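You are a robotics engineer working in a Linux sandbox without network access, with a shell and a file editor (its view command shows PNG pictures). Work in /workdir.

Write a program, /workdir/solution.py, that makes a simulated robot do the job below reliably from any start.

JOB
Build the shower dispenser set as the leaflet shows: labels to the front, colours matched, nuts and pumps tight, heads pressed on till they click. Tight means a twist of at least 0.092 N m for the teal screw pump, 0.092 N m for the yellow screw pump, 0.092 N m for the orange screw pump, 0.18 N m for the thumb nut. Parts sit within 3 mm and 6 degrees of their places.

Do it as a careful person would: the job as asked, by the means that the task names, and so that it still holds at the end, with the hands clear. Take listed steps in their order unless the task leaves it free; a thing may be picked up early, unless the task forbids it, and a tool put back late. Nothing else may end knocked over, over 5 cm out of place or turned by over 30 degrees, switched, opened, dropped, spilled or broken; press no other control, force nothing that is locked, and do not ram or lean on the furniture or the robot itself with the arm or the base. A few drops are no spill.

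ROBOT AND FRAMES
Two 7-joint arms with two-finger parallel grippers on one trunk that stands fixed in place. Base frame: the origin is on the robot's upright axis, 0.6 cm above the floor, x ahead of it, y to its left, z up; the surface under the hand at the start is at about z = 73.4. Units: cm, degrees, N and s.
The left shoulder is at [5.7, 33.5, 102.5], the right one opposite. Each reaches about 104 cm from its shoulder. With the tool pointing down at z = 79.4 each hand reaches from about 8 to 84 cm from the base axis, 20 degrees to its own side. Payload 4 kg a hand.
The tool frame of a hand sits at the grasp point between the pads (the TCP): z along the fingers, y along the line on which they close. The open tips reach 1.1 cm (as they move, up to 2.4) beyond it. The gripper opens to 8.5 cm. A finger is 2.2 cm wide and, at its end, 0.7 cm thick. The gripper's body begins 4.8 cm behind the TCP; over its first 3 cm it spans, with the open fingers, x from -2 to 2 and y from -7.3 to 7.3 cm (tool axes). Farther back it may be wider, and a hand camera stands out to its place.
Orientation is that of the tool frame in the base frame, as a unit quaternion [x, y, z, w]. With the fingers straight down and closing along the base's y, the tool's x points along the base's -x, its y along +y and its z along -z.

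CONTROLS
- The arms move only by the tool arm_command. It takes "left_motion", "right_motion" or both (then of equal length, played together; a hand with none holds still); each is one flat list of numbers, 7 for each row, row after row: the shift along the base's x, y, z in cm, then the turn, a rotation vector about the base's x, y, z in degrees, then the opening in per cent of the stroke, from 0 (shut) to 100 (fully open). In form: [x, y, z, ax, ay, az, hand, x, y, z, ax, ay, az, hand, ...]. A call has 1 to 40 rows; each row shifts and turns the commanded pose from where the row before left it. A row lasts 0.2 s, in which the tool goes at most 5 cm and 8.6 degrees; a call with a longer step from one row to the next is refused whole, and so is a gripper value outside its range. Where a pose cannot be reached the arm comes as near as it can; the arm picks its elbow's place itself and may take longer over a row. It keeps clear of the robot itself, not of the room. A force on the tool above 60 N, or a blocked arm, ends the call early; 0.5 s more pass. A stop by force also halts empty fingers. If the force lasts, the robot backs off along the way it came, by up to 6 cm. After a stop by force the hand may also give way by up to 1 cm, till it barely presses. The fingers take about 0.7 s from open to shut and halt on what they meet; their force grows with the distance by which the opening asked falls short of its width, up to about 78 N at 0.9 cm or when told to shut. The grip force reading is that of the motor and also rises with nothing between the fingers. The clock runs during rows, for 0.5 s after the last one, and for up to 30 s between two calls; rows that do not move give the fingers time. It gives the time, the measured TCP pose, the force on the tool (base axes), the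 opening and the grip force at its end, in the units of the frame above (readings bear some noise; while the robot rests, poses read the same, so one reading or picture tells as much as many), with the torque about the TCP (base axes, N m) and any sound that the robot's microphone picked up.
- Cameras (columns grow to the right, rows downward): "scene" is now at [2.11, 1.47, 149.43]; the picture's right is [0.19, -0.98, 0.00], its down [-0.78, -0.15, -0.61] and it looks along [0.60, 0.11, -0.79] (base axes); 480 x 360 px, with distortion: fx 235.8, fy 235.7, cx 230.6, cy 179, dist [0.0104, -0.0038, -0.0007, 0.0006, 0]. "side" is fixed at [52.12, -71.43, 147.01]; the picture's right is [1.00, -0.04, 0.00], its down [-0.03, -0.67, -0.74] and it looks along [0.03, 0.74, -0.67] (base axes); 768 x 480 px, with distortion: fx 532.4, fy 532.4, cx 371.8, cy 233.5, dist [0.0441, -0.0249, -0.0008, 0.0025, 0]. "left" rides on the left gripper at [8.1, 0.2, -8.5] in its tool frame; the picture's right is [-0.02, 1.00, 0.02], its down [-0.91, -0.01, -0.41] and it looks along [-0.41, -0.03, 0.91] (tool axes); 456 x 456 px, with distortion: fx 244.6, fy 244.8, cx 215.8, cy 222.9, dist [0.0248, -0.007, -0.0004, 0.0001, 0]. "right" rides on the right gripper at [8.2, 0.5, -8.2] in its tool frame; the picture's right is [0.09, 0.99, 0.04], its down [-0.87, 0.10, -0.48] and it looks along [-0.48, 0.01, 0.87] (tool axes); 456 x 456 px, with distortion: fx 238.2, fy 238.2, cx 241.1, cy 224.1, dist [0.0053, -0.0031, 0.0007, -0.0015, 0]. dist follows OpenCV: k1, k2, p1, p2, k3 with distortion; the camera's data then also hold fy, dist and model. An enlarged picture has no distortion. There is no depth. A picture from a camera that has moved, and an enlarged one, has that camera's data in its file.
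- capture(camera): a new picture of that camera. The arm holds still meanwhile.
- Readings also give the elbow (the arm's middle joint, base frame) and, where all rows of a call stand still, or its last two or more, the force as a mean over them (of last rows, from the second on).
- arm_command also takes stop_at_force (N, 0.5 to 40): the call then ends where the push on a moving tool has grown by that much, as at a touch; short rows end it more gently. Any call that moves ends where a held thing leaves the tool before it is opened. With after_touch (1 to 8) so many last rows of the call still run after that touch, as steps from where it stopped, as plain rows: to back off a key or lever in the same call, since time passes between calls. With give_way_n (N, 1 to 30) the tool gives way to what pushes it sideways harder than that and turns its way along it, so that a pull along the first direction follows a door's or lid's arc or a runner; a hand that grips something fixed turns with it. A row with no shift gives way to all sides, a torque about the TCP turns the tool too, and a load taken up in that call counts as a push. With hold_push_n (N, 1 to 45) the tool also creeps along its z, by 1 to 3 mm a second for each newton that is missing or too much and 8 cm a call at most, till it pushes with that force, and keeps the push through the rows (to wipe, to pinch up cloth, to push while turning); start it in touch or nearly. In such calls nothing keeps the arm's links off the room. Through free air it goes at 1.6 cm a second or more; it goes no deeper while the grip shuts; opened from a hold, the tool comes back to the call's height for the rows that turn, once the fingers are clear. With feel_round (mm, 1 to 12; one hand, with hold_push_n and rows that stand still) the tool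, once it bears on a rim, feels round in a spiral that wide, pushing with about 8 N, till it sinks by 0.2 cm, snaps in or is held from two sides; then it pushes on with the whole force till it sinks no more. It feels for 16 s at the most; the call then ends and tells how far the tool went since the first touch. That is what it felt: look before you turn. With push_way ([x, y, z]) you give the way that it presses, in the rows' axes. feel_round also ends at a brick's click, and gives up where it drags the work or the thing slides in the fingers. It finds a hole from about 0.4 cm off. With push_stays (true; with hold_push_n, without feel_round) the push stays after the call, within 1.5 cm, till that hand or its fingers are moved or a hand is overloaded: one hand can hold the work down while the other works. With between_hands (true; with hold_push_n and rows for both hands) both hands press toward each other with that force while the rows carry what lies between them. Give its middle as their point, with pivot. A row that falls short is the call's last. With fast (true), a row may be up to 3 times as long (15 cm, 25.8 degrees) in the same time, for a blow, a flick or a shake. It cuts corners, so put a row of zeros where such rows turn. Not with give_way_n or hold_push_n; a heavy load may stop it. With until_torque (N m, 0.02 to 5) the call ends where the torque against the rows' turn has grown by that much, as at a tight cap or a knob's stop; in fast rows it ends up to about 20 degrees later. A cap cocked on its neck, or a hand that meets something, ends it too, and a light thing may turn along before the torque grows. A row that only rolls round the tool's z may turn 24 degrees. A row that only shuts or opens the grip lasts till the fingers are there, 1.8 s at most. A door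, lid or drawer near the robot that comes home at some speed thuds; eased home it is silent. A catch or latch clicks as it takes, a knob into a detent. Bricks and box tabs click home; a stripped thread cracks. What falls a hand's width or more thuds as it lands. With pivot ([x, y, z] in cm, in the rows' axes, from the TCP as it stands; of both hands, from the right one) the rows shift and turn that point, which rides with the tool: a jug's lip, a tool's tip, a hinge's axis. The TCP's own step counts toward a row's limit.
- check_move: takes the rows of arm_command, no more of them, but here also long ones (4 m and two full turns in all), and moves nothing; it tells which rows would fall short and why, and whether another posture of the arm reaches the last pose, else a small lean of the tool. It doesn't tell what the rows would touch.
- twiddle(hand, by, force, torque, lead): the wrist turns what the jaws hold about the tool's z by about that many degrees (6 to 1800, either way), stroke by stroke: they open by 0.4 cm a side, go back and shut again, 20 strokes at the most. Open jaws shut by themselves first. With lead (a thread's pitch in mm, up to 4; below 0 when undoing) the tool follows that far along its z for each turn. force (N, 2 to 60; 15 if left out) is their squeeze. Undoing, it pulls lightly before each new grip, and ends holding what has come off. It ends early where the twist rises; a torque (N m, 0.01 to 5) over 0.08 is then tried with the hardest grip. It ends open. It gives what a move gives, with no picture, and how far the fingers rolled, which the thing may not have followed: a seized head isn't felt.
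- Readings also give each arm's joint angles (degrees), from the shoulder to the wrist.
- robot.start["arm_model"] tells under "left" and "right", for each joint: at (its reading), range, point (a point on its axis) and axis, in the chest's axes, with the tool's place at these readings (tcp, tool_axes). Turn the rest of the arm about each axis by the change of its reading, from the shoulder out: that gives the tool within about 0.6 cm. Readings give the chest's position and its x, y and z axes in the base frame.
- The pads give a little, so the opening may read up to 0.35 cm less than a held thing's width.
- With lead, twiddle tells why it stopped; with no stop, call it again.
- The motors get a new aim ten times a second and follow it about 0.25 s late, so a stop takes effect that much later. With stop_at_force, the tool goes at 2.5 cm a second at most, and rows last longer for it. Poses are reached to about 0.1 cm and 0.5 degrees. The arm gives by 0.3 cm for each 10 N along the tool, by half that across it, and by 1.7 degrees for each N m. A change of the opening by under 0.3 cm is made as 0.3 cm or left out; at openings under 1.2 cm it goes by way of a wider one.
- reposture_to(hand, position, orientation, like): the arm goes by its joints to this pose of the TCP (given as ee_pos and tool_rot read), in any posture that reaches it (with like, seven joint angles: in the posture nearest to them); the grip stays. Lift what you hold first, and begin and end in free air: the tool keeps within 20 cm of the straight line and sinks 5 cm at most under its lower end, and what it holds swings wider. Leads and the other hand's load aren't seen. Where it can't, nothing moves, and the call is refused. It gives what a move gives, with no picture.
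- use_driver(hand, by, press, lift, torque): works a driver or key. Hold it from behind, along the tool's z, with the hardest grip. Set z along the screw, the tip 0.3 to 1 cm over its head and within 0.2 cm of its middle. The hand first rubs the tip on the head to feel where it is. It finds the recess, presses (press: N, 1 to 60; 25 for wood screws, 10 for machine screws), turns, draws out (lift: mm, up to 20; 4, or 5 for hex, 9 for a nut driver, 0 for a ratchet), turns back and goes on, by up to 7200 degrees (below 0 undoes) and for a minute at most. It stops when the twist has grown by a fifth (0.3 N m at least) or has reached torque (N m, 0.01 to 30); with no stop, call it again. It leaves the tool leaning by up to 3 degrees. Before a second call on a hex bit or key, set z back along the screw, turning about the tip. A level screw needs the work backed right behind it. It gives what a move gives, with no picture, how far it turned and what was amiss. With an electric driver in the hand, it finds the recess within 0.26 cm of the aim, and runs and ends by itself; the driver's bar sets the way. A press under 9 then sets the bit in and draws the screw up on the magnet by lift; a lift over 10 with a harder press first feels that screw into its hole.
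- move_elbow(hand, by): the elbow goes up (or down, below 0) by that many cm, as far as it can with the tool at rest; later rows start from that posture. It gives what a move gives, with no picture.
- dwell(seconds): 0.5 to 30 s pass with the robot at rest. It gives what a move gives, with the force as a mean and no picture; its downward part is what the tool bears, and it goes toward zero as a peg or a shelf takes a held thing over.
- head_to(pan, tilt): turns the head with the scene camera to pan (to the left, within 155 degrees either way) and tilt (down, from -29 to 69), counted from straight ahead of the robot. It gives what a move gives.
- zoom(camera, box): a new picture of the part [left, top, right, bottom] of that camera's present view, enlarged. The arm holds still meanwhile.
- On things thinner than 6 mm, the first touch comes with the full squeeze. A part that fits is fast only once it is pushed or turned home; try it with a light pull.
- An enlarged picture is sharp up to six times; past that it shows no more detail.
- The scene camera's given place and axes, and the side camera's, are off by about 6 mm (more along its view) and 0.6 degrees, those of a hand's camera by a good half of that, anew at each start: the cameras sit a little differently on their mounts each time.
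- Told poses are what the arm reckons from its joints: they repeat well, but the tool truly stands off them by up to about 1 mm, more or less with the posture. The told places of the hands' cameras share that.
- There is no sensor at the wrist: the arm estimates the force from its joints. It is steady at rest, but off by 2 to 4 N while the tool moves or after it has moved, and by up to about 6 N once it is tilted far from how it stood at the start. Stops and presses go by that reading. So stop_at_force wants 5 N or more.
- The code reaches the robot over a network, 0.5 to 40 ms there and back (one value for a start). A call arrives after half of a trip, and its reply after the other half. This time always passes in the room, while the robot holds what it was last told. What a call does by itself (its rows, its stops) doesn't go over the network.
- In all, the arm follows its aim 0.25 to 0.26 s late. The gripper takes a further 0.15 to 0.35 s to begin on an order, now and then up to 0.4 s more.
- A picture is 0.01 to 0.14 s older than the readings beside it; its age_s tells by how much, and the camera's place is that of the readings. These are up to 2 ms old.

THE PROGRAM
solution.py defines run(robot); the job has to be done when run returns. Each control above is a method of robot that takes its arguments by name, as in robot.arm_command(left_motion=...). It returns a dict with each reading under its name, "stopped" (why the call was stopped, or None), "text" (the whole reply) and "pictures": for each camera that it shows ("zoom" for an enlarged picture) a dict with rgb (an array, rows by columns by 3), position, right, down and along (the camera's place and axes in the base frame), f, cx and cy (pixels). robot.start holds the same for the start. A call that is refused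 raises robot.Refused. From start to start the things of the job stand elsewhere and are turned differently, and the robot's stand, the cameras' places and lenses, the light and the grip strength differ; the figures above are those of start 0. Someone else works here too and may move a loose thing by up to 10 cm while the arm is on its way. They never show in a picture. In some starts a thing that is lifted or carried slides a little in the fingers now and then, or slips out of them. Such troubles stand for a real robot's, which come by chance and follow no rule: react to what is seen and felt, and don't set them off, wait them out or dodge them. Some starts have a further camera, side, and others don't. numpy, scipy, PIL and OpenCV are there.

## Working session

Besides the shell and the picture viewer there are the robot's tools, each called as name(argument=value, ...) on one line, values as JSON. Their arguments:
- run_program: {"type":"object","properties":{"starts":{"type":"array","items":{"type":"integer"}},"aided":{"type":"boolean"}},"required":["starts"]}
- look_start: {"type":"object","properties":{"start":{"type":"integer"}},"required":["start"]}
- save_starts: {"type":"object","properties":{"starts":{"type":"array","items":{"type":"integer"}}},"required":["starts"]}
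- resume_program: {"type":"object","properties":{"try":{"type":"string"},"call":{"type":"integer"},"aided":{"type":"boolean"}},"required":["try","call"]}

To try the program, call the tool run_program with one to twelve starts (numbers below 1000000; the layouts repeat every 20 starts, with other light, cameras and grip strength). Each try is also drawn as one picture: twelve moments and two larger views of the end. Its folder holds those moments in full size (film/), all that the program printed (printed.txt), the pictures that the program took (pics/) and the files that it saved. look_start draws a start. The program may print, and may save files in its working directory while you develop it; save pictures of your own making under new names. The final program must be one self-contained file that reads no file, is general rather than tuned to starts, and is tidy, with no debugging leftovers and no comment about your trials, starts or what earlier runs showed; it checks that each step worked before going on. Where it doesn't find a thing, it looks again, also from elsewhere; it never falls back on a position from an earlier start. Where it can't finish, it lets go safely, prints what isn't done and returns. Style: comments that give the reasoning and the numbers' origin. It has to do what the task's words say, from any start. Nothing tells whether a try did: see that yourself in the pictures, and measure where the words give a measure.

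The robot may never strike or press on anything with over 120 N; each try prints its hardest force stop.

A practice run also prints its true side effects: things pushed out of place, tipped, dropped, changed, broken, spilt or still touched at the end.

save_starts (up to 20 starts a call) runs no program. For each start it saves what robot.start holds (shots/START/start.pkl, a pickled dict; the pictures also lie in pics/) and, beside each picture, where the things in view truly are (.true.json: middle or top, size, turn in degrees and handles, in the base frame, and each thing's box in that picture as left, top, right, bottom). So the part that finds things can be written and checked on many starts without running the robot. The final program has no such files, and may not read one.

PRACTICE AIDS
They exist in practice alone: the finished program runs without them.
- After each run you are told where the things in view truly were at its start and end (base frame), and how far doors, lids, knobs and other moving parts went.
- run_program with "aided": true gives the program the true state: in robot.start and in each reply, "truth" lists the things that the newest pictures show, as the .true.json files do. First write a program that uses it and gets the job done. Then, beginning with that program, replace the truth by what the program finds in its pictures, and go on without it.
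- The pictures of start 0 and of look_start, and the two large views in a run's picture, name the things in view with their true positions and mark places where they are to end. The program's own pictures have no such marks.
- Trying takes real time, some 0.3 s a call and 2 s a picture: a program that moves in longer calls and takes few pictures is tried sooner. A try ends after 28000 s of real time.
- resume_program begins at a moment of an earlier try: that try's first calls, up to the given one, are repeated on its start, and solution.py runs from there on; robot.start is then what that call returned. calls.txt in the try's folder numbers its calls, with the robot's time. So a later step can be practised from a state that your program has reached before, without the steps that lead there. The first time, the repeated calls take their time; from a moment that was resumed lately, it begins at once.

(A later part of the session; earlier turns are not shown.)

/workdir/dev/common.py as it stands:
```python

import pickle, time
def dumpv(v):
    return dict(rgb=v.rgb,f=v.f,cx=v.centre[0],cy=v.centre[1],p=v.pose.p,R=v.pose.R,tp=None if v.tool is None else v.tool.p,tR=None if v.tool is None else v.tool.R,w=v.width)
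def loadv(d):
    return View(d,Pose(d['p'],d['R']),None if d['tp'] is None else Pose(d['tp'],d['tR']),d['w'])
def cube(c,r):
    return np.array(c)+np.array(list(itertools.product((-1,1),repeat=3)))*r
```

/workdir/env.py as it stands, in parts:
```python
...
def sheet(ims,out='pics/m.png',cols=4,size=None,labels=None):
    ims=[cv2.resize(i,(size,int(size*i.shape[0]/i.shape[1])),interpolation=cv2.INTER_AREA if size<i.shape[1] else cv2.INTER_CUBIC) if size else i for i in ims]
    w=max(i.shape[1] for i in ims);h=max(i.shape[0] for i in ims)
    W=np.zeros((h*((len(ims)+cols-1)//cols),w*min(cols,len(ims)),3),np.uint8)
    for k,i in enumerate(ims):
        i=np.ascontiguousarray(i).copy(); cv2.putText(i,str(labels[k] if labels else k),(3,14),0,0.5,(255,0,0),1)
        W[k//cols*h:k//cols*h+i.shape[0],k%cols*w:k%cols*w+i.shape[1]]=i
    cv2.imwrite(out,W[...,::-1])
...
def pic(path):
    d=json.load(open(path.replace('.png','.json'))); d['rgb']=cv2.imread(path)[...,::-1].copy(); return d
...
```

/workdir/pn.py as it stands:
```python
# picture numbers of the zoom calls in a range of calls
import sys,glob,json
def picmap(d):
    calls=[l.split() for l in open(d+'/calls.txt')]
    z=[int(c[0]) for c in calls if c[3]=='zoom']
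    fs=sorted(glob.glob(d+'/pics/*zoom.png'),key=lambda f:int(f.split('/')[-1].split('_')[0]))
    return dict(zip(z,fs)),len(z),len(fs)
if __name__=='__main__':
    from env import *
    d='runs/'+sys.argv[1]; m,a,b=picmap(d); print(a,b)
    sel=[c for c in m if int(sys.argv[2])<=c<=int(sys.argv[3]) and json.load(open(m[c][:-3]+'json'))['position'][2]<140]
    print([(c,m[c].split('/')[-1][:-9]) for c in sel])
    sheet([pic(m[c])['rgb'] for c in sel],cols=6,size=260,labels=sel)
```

run_program(starts=[276,277,278,279,280,290,291,292])

```text
start 276: the program ran to its end; ended at 1695 s after 1004 calls; force stops 0; side effects: none; picture: runs/066_start276/film.png
truly, at the start (base frame, cm): dispenser stand middle [53.6, 0.0, 80.3], turned 7.0 degrees; shampoo refill flask middle [62.3, 30.8, 80.0], turned 97.0 degrees; conditioner refill flask middle [36.4, 35.3, 80.0], turned 105.0 degrees; shower gel refill flask middle [49.8, 43.0, 80.0], turned 32.0 degrees; lock bar middle [51.0, 28.3, 76.2], turned -116.0 degrees; drip dish middle [39.5, 20.0, 75.3], turned -87.0 degrees; bamboo drip grid middle [36.4, -21.0, 75.3], turned 87.0 degrees; thumb nut middle [42.8, -25.4, 75.2], turned -100.0 degrees; thumb nut middle [49.9, -32.9, 75.2], turned -147.0 degrees; teal screw pump middle [61.0, -21.7, 81.8], turned 52.0 degrees; yellow screw pump middle [63.9, -16.3, 81.8], turned 134.0 degrees; orange screw pump middle [66.9, -11.0, 81.8], turned -84.0 degrees; teal pump head middle [42.2, -15.5, 75.6], turned 25.0 degrees; yellow pump head middle [52.3, -15.9, 75.6], turned -84.0 degrees; orange pump head middle [55.2, -28.6, 75.6], turned -22.0 degrees; lock bar rest middle [50.7, 28.4, 75.3], turned -123.0 degrees
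truly, at the end (base frame, cm): dispenser stand middle [53.7, 0.0, 80.3], turned 7.0 degrees; shampoo refill flask middle [47.4, 2.0, 80.9], turned 6.0 degrees; conditioner refill flask middle [53.4, 2.7, 80.9], turned 6.0 degrees; shower gel refill flask middle [59.5, 3.5, 80.9], turned 6.0 degrees; lock bar middle [53.5, 2.7, 84.7], turned 7.0 degrees; drip dish middle [54.1, -2.9, 76.3], turned 7.0 degrees; bamboo drip grid middle [54.1, -2.9, 76.6], turned -173.0 degrees; thumb nut middle [42.6, 1.4, 85.5], turned 44.0 degrees; thumb nut middle [64.2, 4.0, 85.5], turned -3.0 degrees; teal screw pump middle [47.4, 2.0, 82.4], turned -162.0 degrees; yellow screw pump middle [53.4, 2.7, 82.4], turned -16.0 degrees; orange screw pump middle [59.5, 3.5, 82.4], turned 9.0 degrees; teal pump head middle [47.5, 0.9, 88.3], turned 7.0 degrees; yellow pump head middle [53.6, 1.6, 88.3], turned 7.0 degrees; orange pump head middle [59.6, 2.4, 88.3], turned 7.0 degrees; lock bar rest middle [50.8, 28.4, 75.3], turned -123.0 degrees
drip dish: it is no longer where it was
The set is built.

start 277: the program ran to its end; ended at 2029 s after 1301 calls; force stops 0; side effects: none; picture: runs/066_start277/film.png
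truly, at the start (base frame, cm): dispenser stand middle [61.5, 3.5, 80.9], turned 179.0 degrees; shampoo refill flask middle [40.4, 30.2, 80.6], turned -17.0 degrees; conditioner refill flask middle [64.5, 26.7, 80.6], turned -116.0 degrees; shower gel refill flask middle [40.9, 40.7, 80.6], turned -147.0 degrees; lock bar middle [51.4, 43.6, 76.4], turned -74.0 degrees; drip dish middle [43.2, -4.2, 75.5], turned 98.0 degrees; bamboo drip grid middle [43.1, 19.3, 75.5], turned 158.0 degrees; thumb nut middle [47.9, -20.9, 75.4], turned -98.0 degrees; thumb nut middle [40.4, -24.3, 75.4], turned -65.0 degrees; teal screw pump middle [68.7, -24.3, 82.5], turned -38.0 degrees; yellow screw pump middle [70.7, -11.3, 82.5], turned 38.0 degrees; orange screw pump middle [69.7, -17.8, 82.5], turned 129.0 degrees; teal pump head middle [56.7, -13.6, 75.8], turned -82.0 degrees; yellow pump head middle [56.6, -28.6, 75.8], turned 78.0 degrees; orange pump head middle [57.8, -21.1, 75.8], turned -28.0 degrees; pump rack middle [69.7, -17.8, 80.0], turned -99.0 degrees
truly, at the end (base frame, cm): dispenser stand middle [61.5, 3.6, 80.9], turned 179.0 degrees; shampoo refill flask middle [68.1, 0.5, 81.6], turned 179.0 degrees; conditioner refill flask middle [61.5, 0.6, 81.6], turned 179.0 degrees; shower gel refill flask middle [54.9, 0.7, 81.6], turned 179.0 degrees; lock bar middle [61.4, 0.7, 85.6], turned 179.0 degrees; drip dish middle [61.5, 6.8, 76.5], turned 180.0 degrees; bamboo drip grid middle [61.4, 6.7, 76.9], turned 180.0 degrees; thumb nut middle [49.7, 0.7, 86.5], turned 5.0 degrees; thumb nut middle [73.2, 0.5, 86.5], turned 110.0 degrees; teal screw pump middle [68.1, 0.5, 83.2], turned 69.0 degrees; yellow screw pump middle [61.5, 0.6, 83.2], turned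 86.0 degrees; orange screw pump middle [54.9, 0.7, 83.2], turned 55.0 degrees; teal pump head middle [68.1, 1.7, 89.5], turned 180.0 degrees; yellow pump head middle [61.5, 1.8, 89.5], turned 179.0 degrees; orange pump head middle [54.9, 1.9, 89.6], turned 179.0 degrees; lock bar rest middle [51.6, 43.2, 75.5], turned -96.0 degrees
second thumb nut: it slipped out of the fingers
The set is built.

start 278: the program ran to its end; ended at 1865 s after 1273 calls; force stops 0; side effects: none; picture: runs/066_start278/film.png
truly, at the start (base frame, cm): dispenser stand middle [60.8, 22.6, 79.9], turned -7.0 degrees; shampoo refill flask middle [59.4, 35.2, 79.6], turned 50.0 degrees; conditioner refill flask middle [72.4, 36.7, 79.6], turned -10.0 degrees; shower gel refill flask middle [38.0, 28.6, 79.6], turned 89.0 degrees; lock bar middle [47.1, 46.0, 75.6], turned 79.0 degrees; drip dish middle [42.2, 13.7, 74.6], turned 90.0 degrees; bamboo drip grid middle [66.5, 8.2, 74.6], turned -155.0 degrees; thumb nut middle [47.2, -2.9, 74.5], turned 56.0 degrees; thumb nut middle [41.3, -11.9, 74.5], turned -112.0 degrees; teal screw pump middle [69.9, -8.1, 81.5], turned -46.0 degrees; yellow screw pump middle [70.7, -21.1, 81.5], turned -87.0 degrees; orange screw pump middle [70.3, -14.6, 81.5], turned 17.0 degrees; teal pump head middle [48.5, -20.9, 74.9], turned -78.0 degrees; yellow pump head middle [60.8, -16.2, 74.9], turned 110.0 degrees; orange pump head middle [56.8, -3.4, 74.9], turned 157.0 degrees; lock bar rest middle [47.0, 45.7, 74.6], turned -107.0 degrees
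truly, at the end (base frame, cm): dispenser stand middle [60.5, 22.8, 79.9], turned -9.0 degrees; shampoo refill flask middle [54.5, 26.8, 80.6], turned -10.0 degrees; conditioner refill flask middle [60.9, 25.7, 80.6], turned -10.0 degrees; shower gel refill flask middle [67.4, 24.7, 80.6], turned -9.0 degrees; lock bar middle [60.8, 25.7, 84.6], turned -9.0 degrees; drip dish middle [60.0, 19.7, 75.6], turned 171.0 degrees; bamboo drip grid middle [59.9, 19.7, 76.0], turned 172.0 degrees; thumb nut middle [49.5, 27.6, 85.5], turned 53.0 degrees; thumb nut middle [72.4, 23.9, 85.5], turned -116.0 degrees; teal screw pump middle [54.5, 26.8, 82.2], turned -158.0 degrees; yellow screw pump middle [60.9, 25.7, 82.2], turned 131.0 degrees; orange screw pump middle [67.4, 24.7, 82.2], turned -154.0 degrees; teal pump head middle [54.4, 25.6, 88.5], turned -9.0 degrees; yellow pump head middle [60.7, 24.5, 88.4], turned -10.0 degrees; orange pump head middle [67.2, 23.6, 88.4], turned -9.0 degrees; lock bar rest middle [47.0, 45.8, 74.6], turned -107.0 degrees
The set is built.

start 279: the program ran to its end; ended at 1753 s after 1092 calls; force stops 0; side effects: none; picture: runs/066_start279/film.png
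truly, at the start (base frame, cm): dispenser stand middle [59.2, 13.7, 79.9], turned 87.0 degrees; shampoo refill flask middle [44.3, 26.4, 79.6], turned 97.0 degrees; conditioner refill flask middle [61.8, 37.4, 79.6], turned 104.0 degrees; shower gel refill flask middle [73.5, 44.7, 79.6], turned -162.0 degrees; lock bar middle [46.0, 44.6, 75.5], turned -108.0 degrees; drip dish middle [37.8, 6.4, 74.6], turned -108.0 degrees; bamboo drip grid middle [34.1, 27.5, 74.6], turned 75.0 degrees; thumb nut middle [40.5, -6.4, 74.5], turned -104.0 degrees; thumb nut middle [35.9, -15.7, 74.5], turned -93.0 degrees; teal screw pump middle [64.2, -18.7, 81.5], turned 26.0 degrees; yellow screw pump middle [65.0, -25.1, 81.5], turned 5.0 degrees; orange screw pump middle [63.4, -12.2, 81.5], turned -83.0 degrees; teal pump head middle [46.1, -20.9, 74.8], turned -123.0 degrees; yellow pump head middle [50.0, -12.2, 74.8], turned -112.0 degrees; orange pump head middle [41.2, -14.6, 74.8], turned -63.0 degrees; lock bar rest middle [46.2, 45.1, 74.6], turned -98.0 degrees
truly, at the end (base frame, cm): dispenser stand middle [59.1, 13.7, 79.9], turned 87.0 degrees; shampoo refill flask middle [55.9, 7.3, 80.6], turned 87.0 degrees; conditioner refill flask middle [56.1, 13.8, 80.6], turned 86.0 degrees; shower gel refill flask middle [56.5, 20.3, 80.6], turned 86.0 degrees; lock bar middle [56.2, 13.8, 84.6], turned -93.0 degrees; drip dish middle [62.2, 13.5, 75.6], turned -93.0 degrees; bamboo drip grid middle [62.1, 13.6, 76.0], turned 87.0 degrees; thumb nut middle [55.5, 2.2, 85.4], turned -128.0 degrees; thumb nut middle [56.8, 25.4, 85.4], turned -98.0 degrees; teal screw pump middle [55.9, 7.3, 82.2], turned -51.0 degrees; yellow screw pump middle [56.1, 13.8, 82.2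], turned 107.0 degrees; orange screw pump middle [56.5, 20.3, 82.2], turned 168.0 degrees; teal pump head middle [57.0, 7.3, 88.4], turned 88.0 degrees; yellow pump head middle [57.3, 13.8, 88.4], turned 87.0 degrees; orange pump head middle [57.7, 20.3, 88.4], turned 87.0 degrees; lock bar rest middle [46.3, 45.1, 74.6], turned -98.0 degrees
lock bar: it slipped out of the fingers
yellow head: it is no longer where it was
The set is built.

start 280: the program ran to its end; ended at 1685 s after 1035 calls; force stops 0; side effects: none; picture: runs/066_start280/film.png
truly, at the start (base frame, cm): dispenser stand middle [64.5, 10.3, 79.0], turned 15.0 degrees; shampoo refill flask middle [71.7, 35.6, 78.7], turned 25.0 degrees; conditioner refill flask middle [49.4, 31.1, 78.7], turned -68.0 degrees; shower gel refill flask middle [56.5, 26.4, 78.7], turned -134.0 degrees; lock bar middle [74.1, 23.7, 75.1], turned 166.0 degrees; drip dish middle [53.9, 47.9, 74.1], turned 100.0 degrees; bamboo drip grid middle [54.7, -27.8, 74.1], turned 147.0 degrees; thumb nut middle [51.7, -6.7, 74.0], turned -121.0 degrees; thumb nut middle [62.8, -5.6, 74.0], turned -135.0 degrees; teal screw pump middle [76.0, -8.2, 80.4], turned 136.0 degrees; yellow screw pump middle [75.7, -14.2, 80.4], turned -93.0 degrees; orange screw pump middle [76.3, -2.2, 80.4], turned -114.0 degrees; teal pump head middle [50.1, 0.4, 74.3], turned -147.0 degrees; yellow pump head middle [66.5, 1.9, 74.3], turned -61.0 degrees; orange pump head middle [65.1, -16.3, 74.3], turned 86.0 degrees; pump rack middle [76.0, -8.2, 78.2], turned -93.0 degrees
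truly, at the end (base frame, cm): dispenser stand middle [63.9, 9.5, 79.0], turned 10.0 degrees; shampoo refill flask middle [57.5, 11.0, 79.6], turned 10.0 degrees; conditioner refill flask middle [63.3, 12.1, 79.6], turned 10.0 degrees; shower gel refill flask middle [69.3, 13.2, 79.6], turned 10.0 degrees; lock bar middle [63.3, 12.1, 83.3], turned -170.0 degrees; drip dish middle [64.4, 6.6, 75.0], turned 10.0 degrees; bamboo drip grid middle [64.4, 6.6, 75.4], turned -170.0 degrees; thumb nut middle [73.9, 14.0, 84.1], turned -66.0 degrees; thumb nut middle [52.8, 10.3, 84.1], turned -132.0 degrees; teal screw pump middle [57.5, 11.0, 81.1], turned -149.0 degrees; yellow screw pump middle [63.3, 12.1, 81.1], turned 12.0 degrees; orange screw pump middle [69.3, 13.2, 81.1], turned 24.0 degrees; teal pump head middle [57.7, 10.0, 86.8], turned 10.0 degrees; yellow pump head middle [63.5, 11.0, 86.8], turned 10.0 degrees; orange pump head middle [69.5, 12.1, 86.8], turned 10.0 degrees
The set is built.

start 290: the program ran to its end; ended at 1677 s after 1080 calls; force stops 0; side effects: none; picture: runs/066_start290/film.png
truly, at the start (base frame, cm): dispenser stand middle [45.1, -1.3, 78.9], turned -15.0 degrees; shampoo refill flask middle [76.1, 20.9, 78.6], turned 175.0 degrees; conditioner refill flask middle [58.4, 12.4, 78.6], turned -48.0 degrees; shower gel refill flask middle [50.5, 48.5, 78.6], turned -16.0 degrees; lock bar middle [46.0, 25.1, 75.0], turned 123.0 degrees; drip dish middle [32.2, -17.4, 74.0], turned -97.0 degrees; bamboo drip grid middle [35.6, 21.3, 74.0], turned -98.0 degrees; thumb nut middle [51.5, -13.5, 73.9], turned -16.0 degrees; thumb nut middle [37.2, -23.7, 73.9], turned -90.0 degrees; teal screw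 pump middle [58.1, -26.7, 80.4], turned -34.0 degrees; yellow screw pump middle [56.7, -38.7, 80.4], turned -42.0 degrees; orange screw pump middle [57.4, -32.7, 80.4], turned 140.0 degrees; teal pump head middle [43.3, -25.8, 74.2], turned 138.0 degrees; yellow pump head middle [48.8, -36.4, 74.2], turned 131.0 degrees; orange pump head middle [50.5, -21.7, 74.2], turned -18.0 degrees; lock bar rest middle [45.8, 24.6, 74.0], turned -66.0 degrees
truly, at the end (base frame, cm): dispenser stand middle [44.7, -1.4, 78.9], turned -22.0 degrees; shampoo refill flask middle [40.1, 3.3, 79.5], turned -22.0 degrees; conditioner refill flask middle [45.8, 1.1, 79.5], turned -22.0 degrees; shower gel refill flask middle [51.3, -1.1, 79.5], turned -22.0 degrees; lock bar middle [45.7, 1.1, 83.2], turned 159.0 degrees; drip dish middle [43.6, -4.1, 74.9], turned -21.0 degrees; bamboo drip grid middle [43.6, -4.1, 75.3], turned -21.0 degrees; thumb nut middle [35.7, 5.0, 84.0], turned -179.0 degrees; thumb nut middle [55.7, -2.8, 84.0], turned 178.0 degrees; teal screw pump middle [40.1, 3.3, 81.0], turned 111.0 degrees; yellow screw pump middle [45.8, 1.1, 81.0], turned 61.0 degrees; orange screw pump middle [51.3, -1.1, 81.0], turned 134.0 degrees; teal pump head middle [39.7, 2.3, 86.8], turned -21.0 degrees; yellow pump head middle [45.4, 0.1, 86.8], turned -21.0 degrees; orange pump head middle [50.9, -2.1, 86.8], turned -22.0 degrees; pump rack middle [57.4, -32.7, 78.1], turned -97.0 degrees
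The set is built.

start 291: the program ran to its end; ended at 1807 s after 1089 calls; force stops 0; side effects: none; picture: runs/066_start291/film.png
truly, at the start (base frame, cm): dispenser stand middle [51.2, 12.6, 79.7], turned -93.0 degrees; shampoo refill flask middle [67.2, 40.9, 79.4], turned -30.0 degrees; conditioner refill flask middle [63.9, 17.7, 79.4], turned 118.0 degrees; shower gel refill flask middle [65.4, 29.7, 79.4], turned 81.0 degrees; lock bar middle [36.8, 30.3, 75.6], turned -94.0 degrees; drip dish middle [45.7, 43.0, 74.6], turned 92.0 degrees; bamboo drip grid middle [34.9, 14.2, 74.6], turned -9.0 degrees; thumb nut middle [33.3, -7.5, 74.5], turned -84.0 degrees; thumb nut middle [45.6, -25.3, 74.5], turned -116.0 degrees; teal screw pump middle [63.4, -7.4, 81.2], turned -21.0 degrees; yellow screw pump middle [63.9, -19.8, 81.2], turned -17.0 degrees; orange screw pump middle [63.7, -13.6, 81.2], turned 48.0 degrees; teal pump head middle [50.1, -14.3, 74.9], turned 66.0 degrees; yellow pump head middle [52.0, -5.2, 74.9], turned -105.0 degrees; orange pump head middle [41.3, -15.5, 74.9], turned -125.0 degrees; lock bar rest middle [37.0, 30.2, 74.6], turned 97.0 degrees
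truly, at the end (base frame, cm): dispenser stand middle [51.2, 12.7, 79.7], turned -94.0 degrees; shampoo refill flask middle [54.4, 18.7, 80.3], turned -94.0 degrees; conditioner refill flask middle [54.1, 12.6, 80.3], turned -94.0 degrees; shower gel refill flask middle [53.7, 6.3, 80.3], turned -94.0 degrees; lock bar middle [54.0, 12.6, 84.2], turned 86.0 degrees; drip dish middle [48.3, 12.9, 75.6], turned -94.0 degrees; bamboo drip grid middle [48.3, 12.9, 76.0], turned -93.0 degrees; thumb nut middle [53.4, 1.5, 85.0], turned -89.0 degrees; thumb nut middle [54.7, 23.6, 85.0], turned -96.0 degrees; teal screw pump middle [54.4, 18.7, 81.8], turned -163.0 degrees; yellow screw pump middle [54.1, 12.6, 81.8], turned 52.0 degrees; orange screw pump middle [53.7, 6.3, 81.8], turned 56.0 degrees; teal pump head middle [53.3, 18.8, 87.8], turned -93.0 degrees; yellow pump head middle [53.0, 12.7, 87.8], turned -93.0 degrees; orange pump head middle [52.5, 6.4, 87.8], turned -94.0 degrees; lock bar rest middle [37.0, 30.2, 74.6], turned 97.0 degrees
lock bar: it slipped out of the fingers
second thumb nut: it is no longer where it was
The set is built.

start 292: the program ran to its end; ended at 1994 s after 1216 calls; force stops 0; side effects: none; picture: runs/066_start292/film.png
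truly, at the start (base frame, cm): dispenser stand middle [61.6, 7.6, 80.1], turned -93.0 degrees; shampoo refill flask middle [56.3, 48.4, 79.8], turned 157.0 degrees; conditioner refill flask middle [67.7, 29.6, 79.8], turned 5.0 degrees; shower gel refill flask middle [41.3, 20.1, 79.8], turned -172.0 degrees; lock bar middle [48.2, 39.5, 76.2], turned 108.0 degrees; drip dish middle [43.8, 5.6, 75.2], turned -123.0 degrees; bamboo drip grid middle [38.3, -17.5, 75.2], turned 97.0 degrees; thumb nut middle [45.0, -13.4, 75.1], turned -105.0 degrees; thumb nut middle [56.1, -20.7, 75.1], turned 162.0 degrees; teal screw pump middle [68.3, -20.0, 81.6], turned 52.0 degrees; yellow screw pump middle [69.6, -14.2, 81.6], turned -88.0 degrees; orange screw pump middle [67.0, -25.9, 81.6], turned 90.0 degrees; teal pump head middle [44.0, -9.1, 75.5], turned -61.0 degrees; yellow pump head middle [54.6, -25.3, 75.5], turned -93.0 degrees; orange pump head middle [45.6, -23.8, 75.5], turned 142.0 degrees; pump rack middle [68.3, -20.0, 79.3], turned -103.0 degrees
truly, at the end (base frame, cm): dispenser stand middle [61.6, 7.6, 80.1], turned -93.0 degrees; shampoo refill flask middle [64.7, 13.4, 80.7], turned -95.0 degrees; conditioner refill flask middle [64.3, 7.4, 80.7], turned -94.0 degrees; shower gel refill flask middle [63.9, 1.5, 80.7], turned -94.0 degrees; lock bar middle [64.3, 7.5, 84.4], turned -93.0 degrees; drip dish middle [58.8, 7.8, 76.2], turned 87.0 degrees; bamboo drip grid middle [58.7, 7.8, 76.5], turned 86.0 degrees; thumb nut middle [63.7, -3.2, 85.2], turned 161.0 degrees; thumb nut middle [64.9, 18.0, 85.2], turned 34.0 degrees; teal screw pump middle [64.7, 13.4, 82.2], turned 5.0 degrees; yellow screw pump middle [64.3, 7.4, 82.2], turned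 -45.0 degrees; orange screw pump middle [63.9, 1.5, 82.2], turned 13.0 degrees; teal pump head middle [63.6, 13.4, 87.9], turned -94.0 degrees; yellow pump head middle [63.3, 7.5, 87.9], turned -93.0 degrees; orange pump head middle [62.9, 1.5, 87.9], turned -94.0 degrees; lock bar rest middle [48.6, 39.6, 75.3], turned -86.0 degrees
drip dish: it slipped out of the fingers
The set is built.
```

```bash
cd /workdir && python - <<'EOF'
from env import *
from pn import picmap
ims=[];labs=[]
for d in sorted(glob.glob('runs/066_*')):
    m,_,_=picmap(d); k=sorted(m)[-2]
    f=cv2.imread(d+'/film.png')[...,::-1]
    ims+=[cv2.resize(f[400:600,1020:1220],(420,420),interpolation=cv2.INTER_CUBIC),pic(m[k])['rgb']]; labs+=[d[-3:]]*2
sheet(ims,cols=4,size=420,labels=labs)
EOF
cat runs/06[36]_*/printed.txt | sed 's/^[^:]*: //' | sort | uniq -c; grep -l slipped runs/06[36]_*/printed.txt | wc -l
for d in runs/06[36]_*; do cmp $d/solution.py solution.py; done; awk 'length>120' solution.py | wc -l; grep -n -i "open(\|pickle\|truth\|imwrite\|imread\|start [0-9]" solution.py; wc -l solution.py
```

```text
     20 The set is built.
      6 it is no longer where it was
     12 it slipped out of the fingers
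      1 the right arm fell short of its aim
8
0
2656 solution.py
```

View /workdir/pics/m.png

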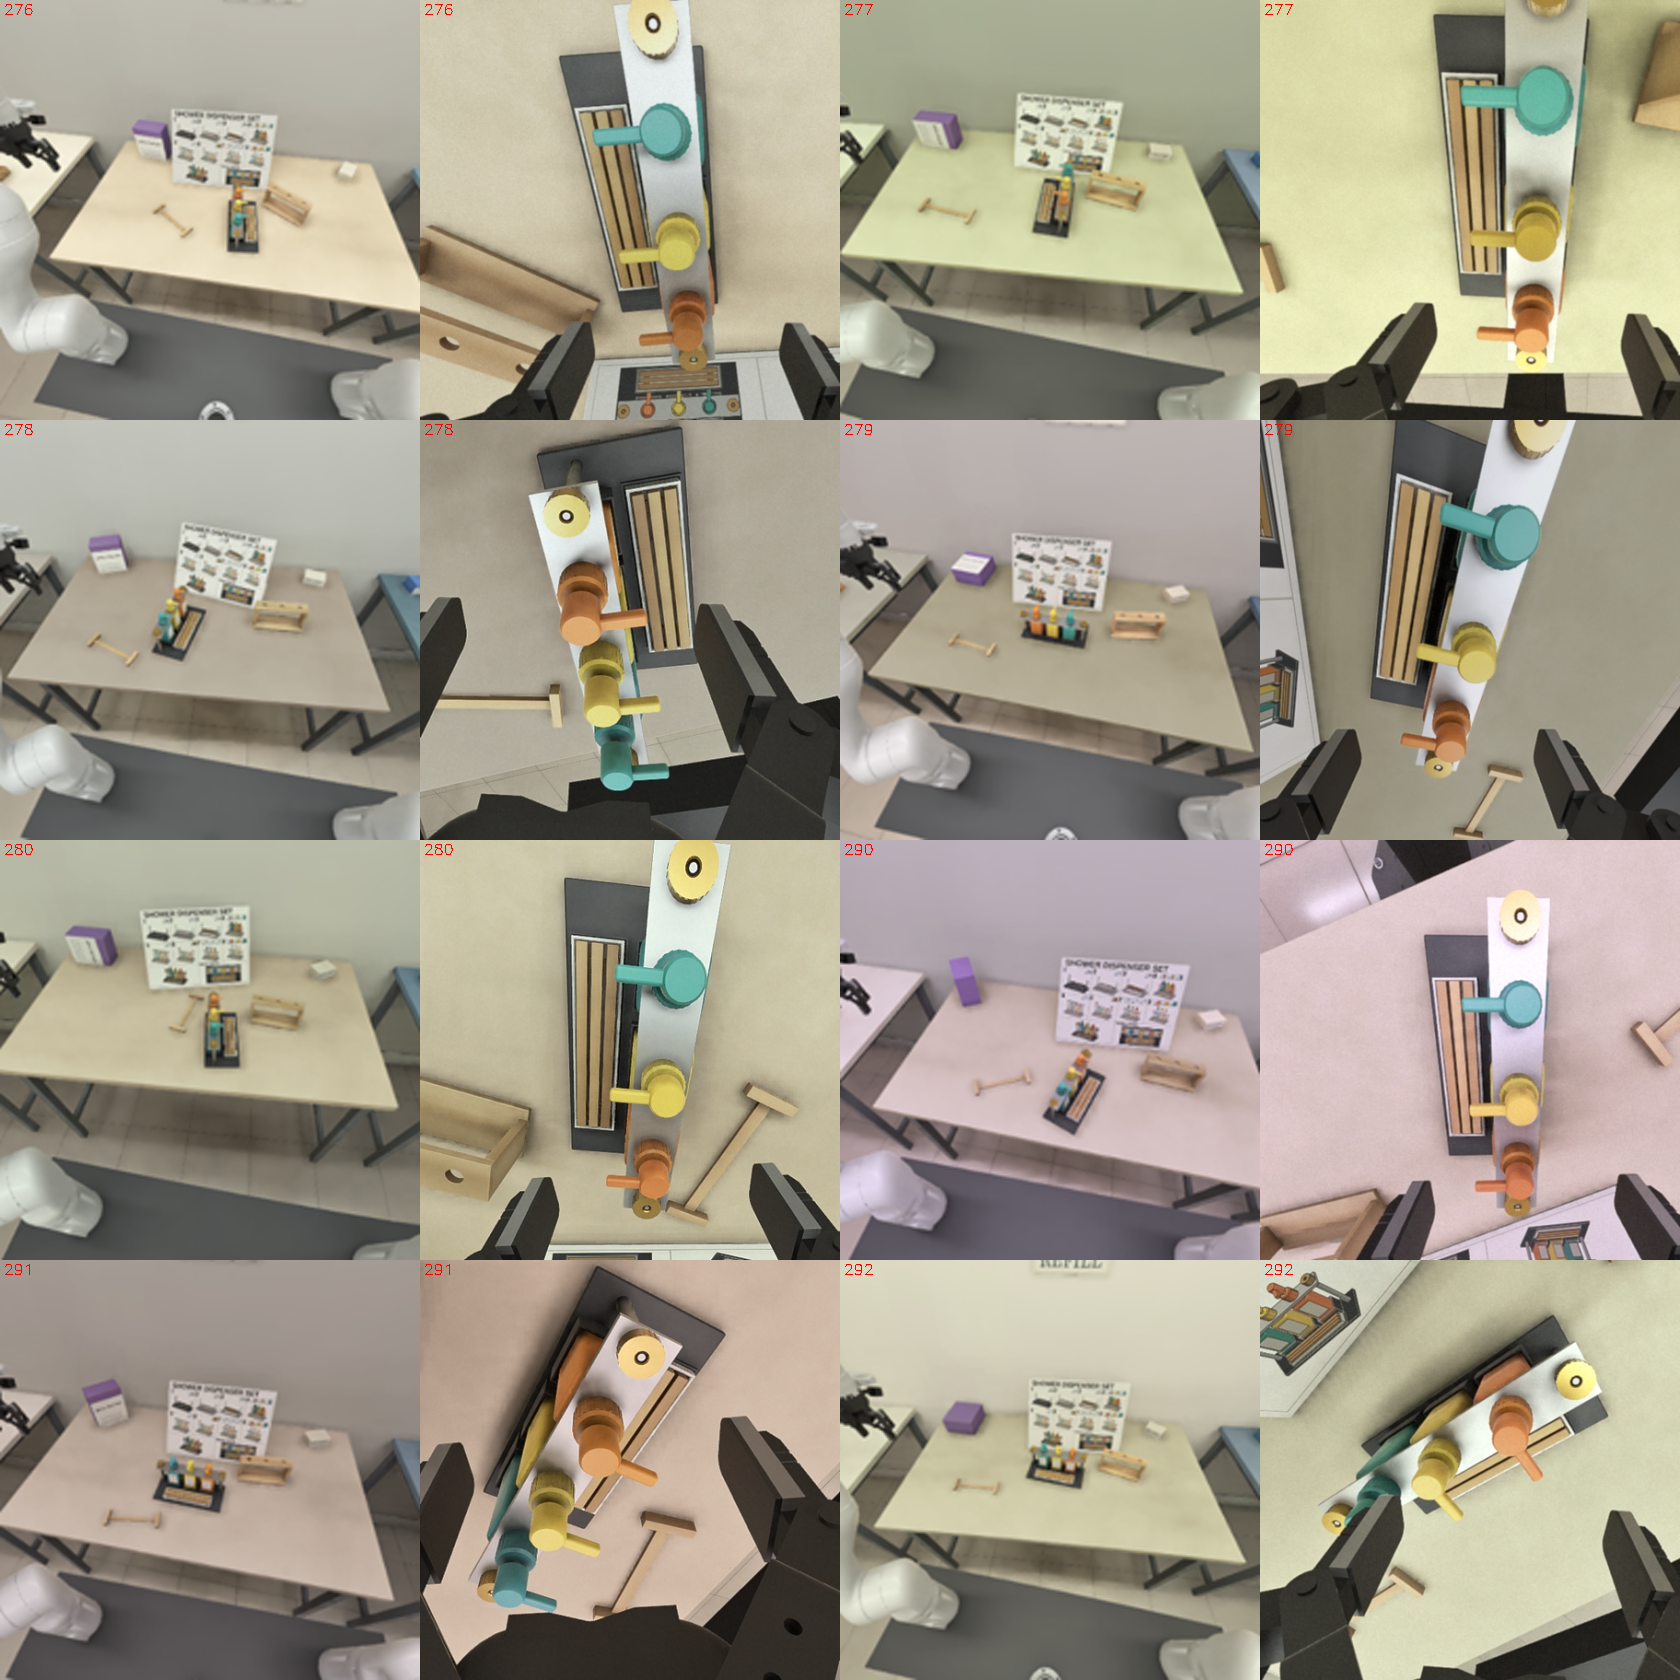

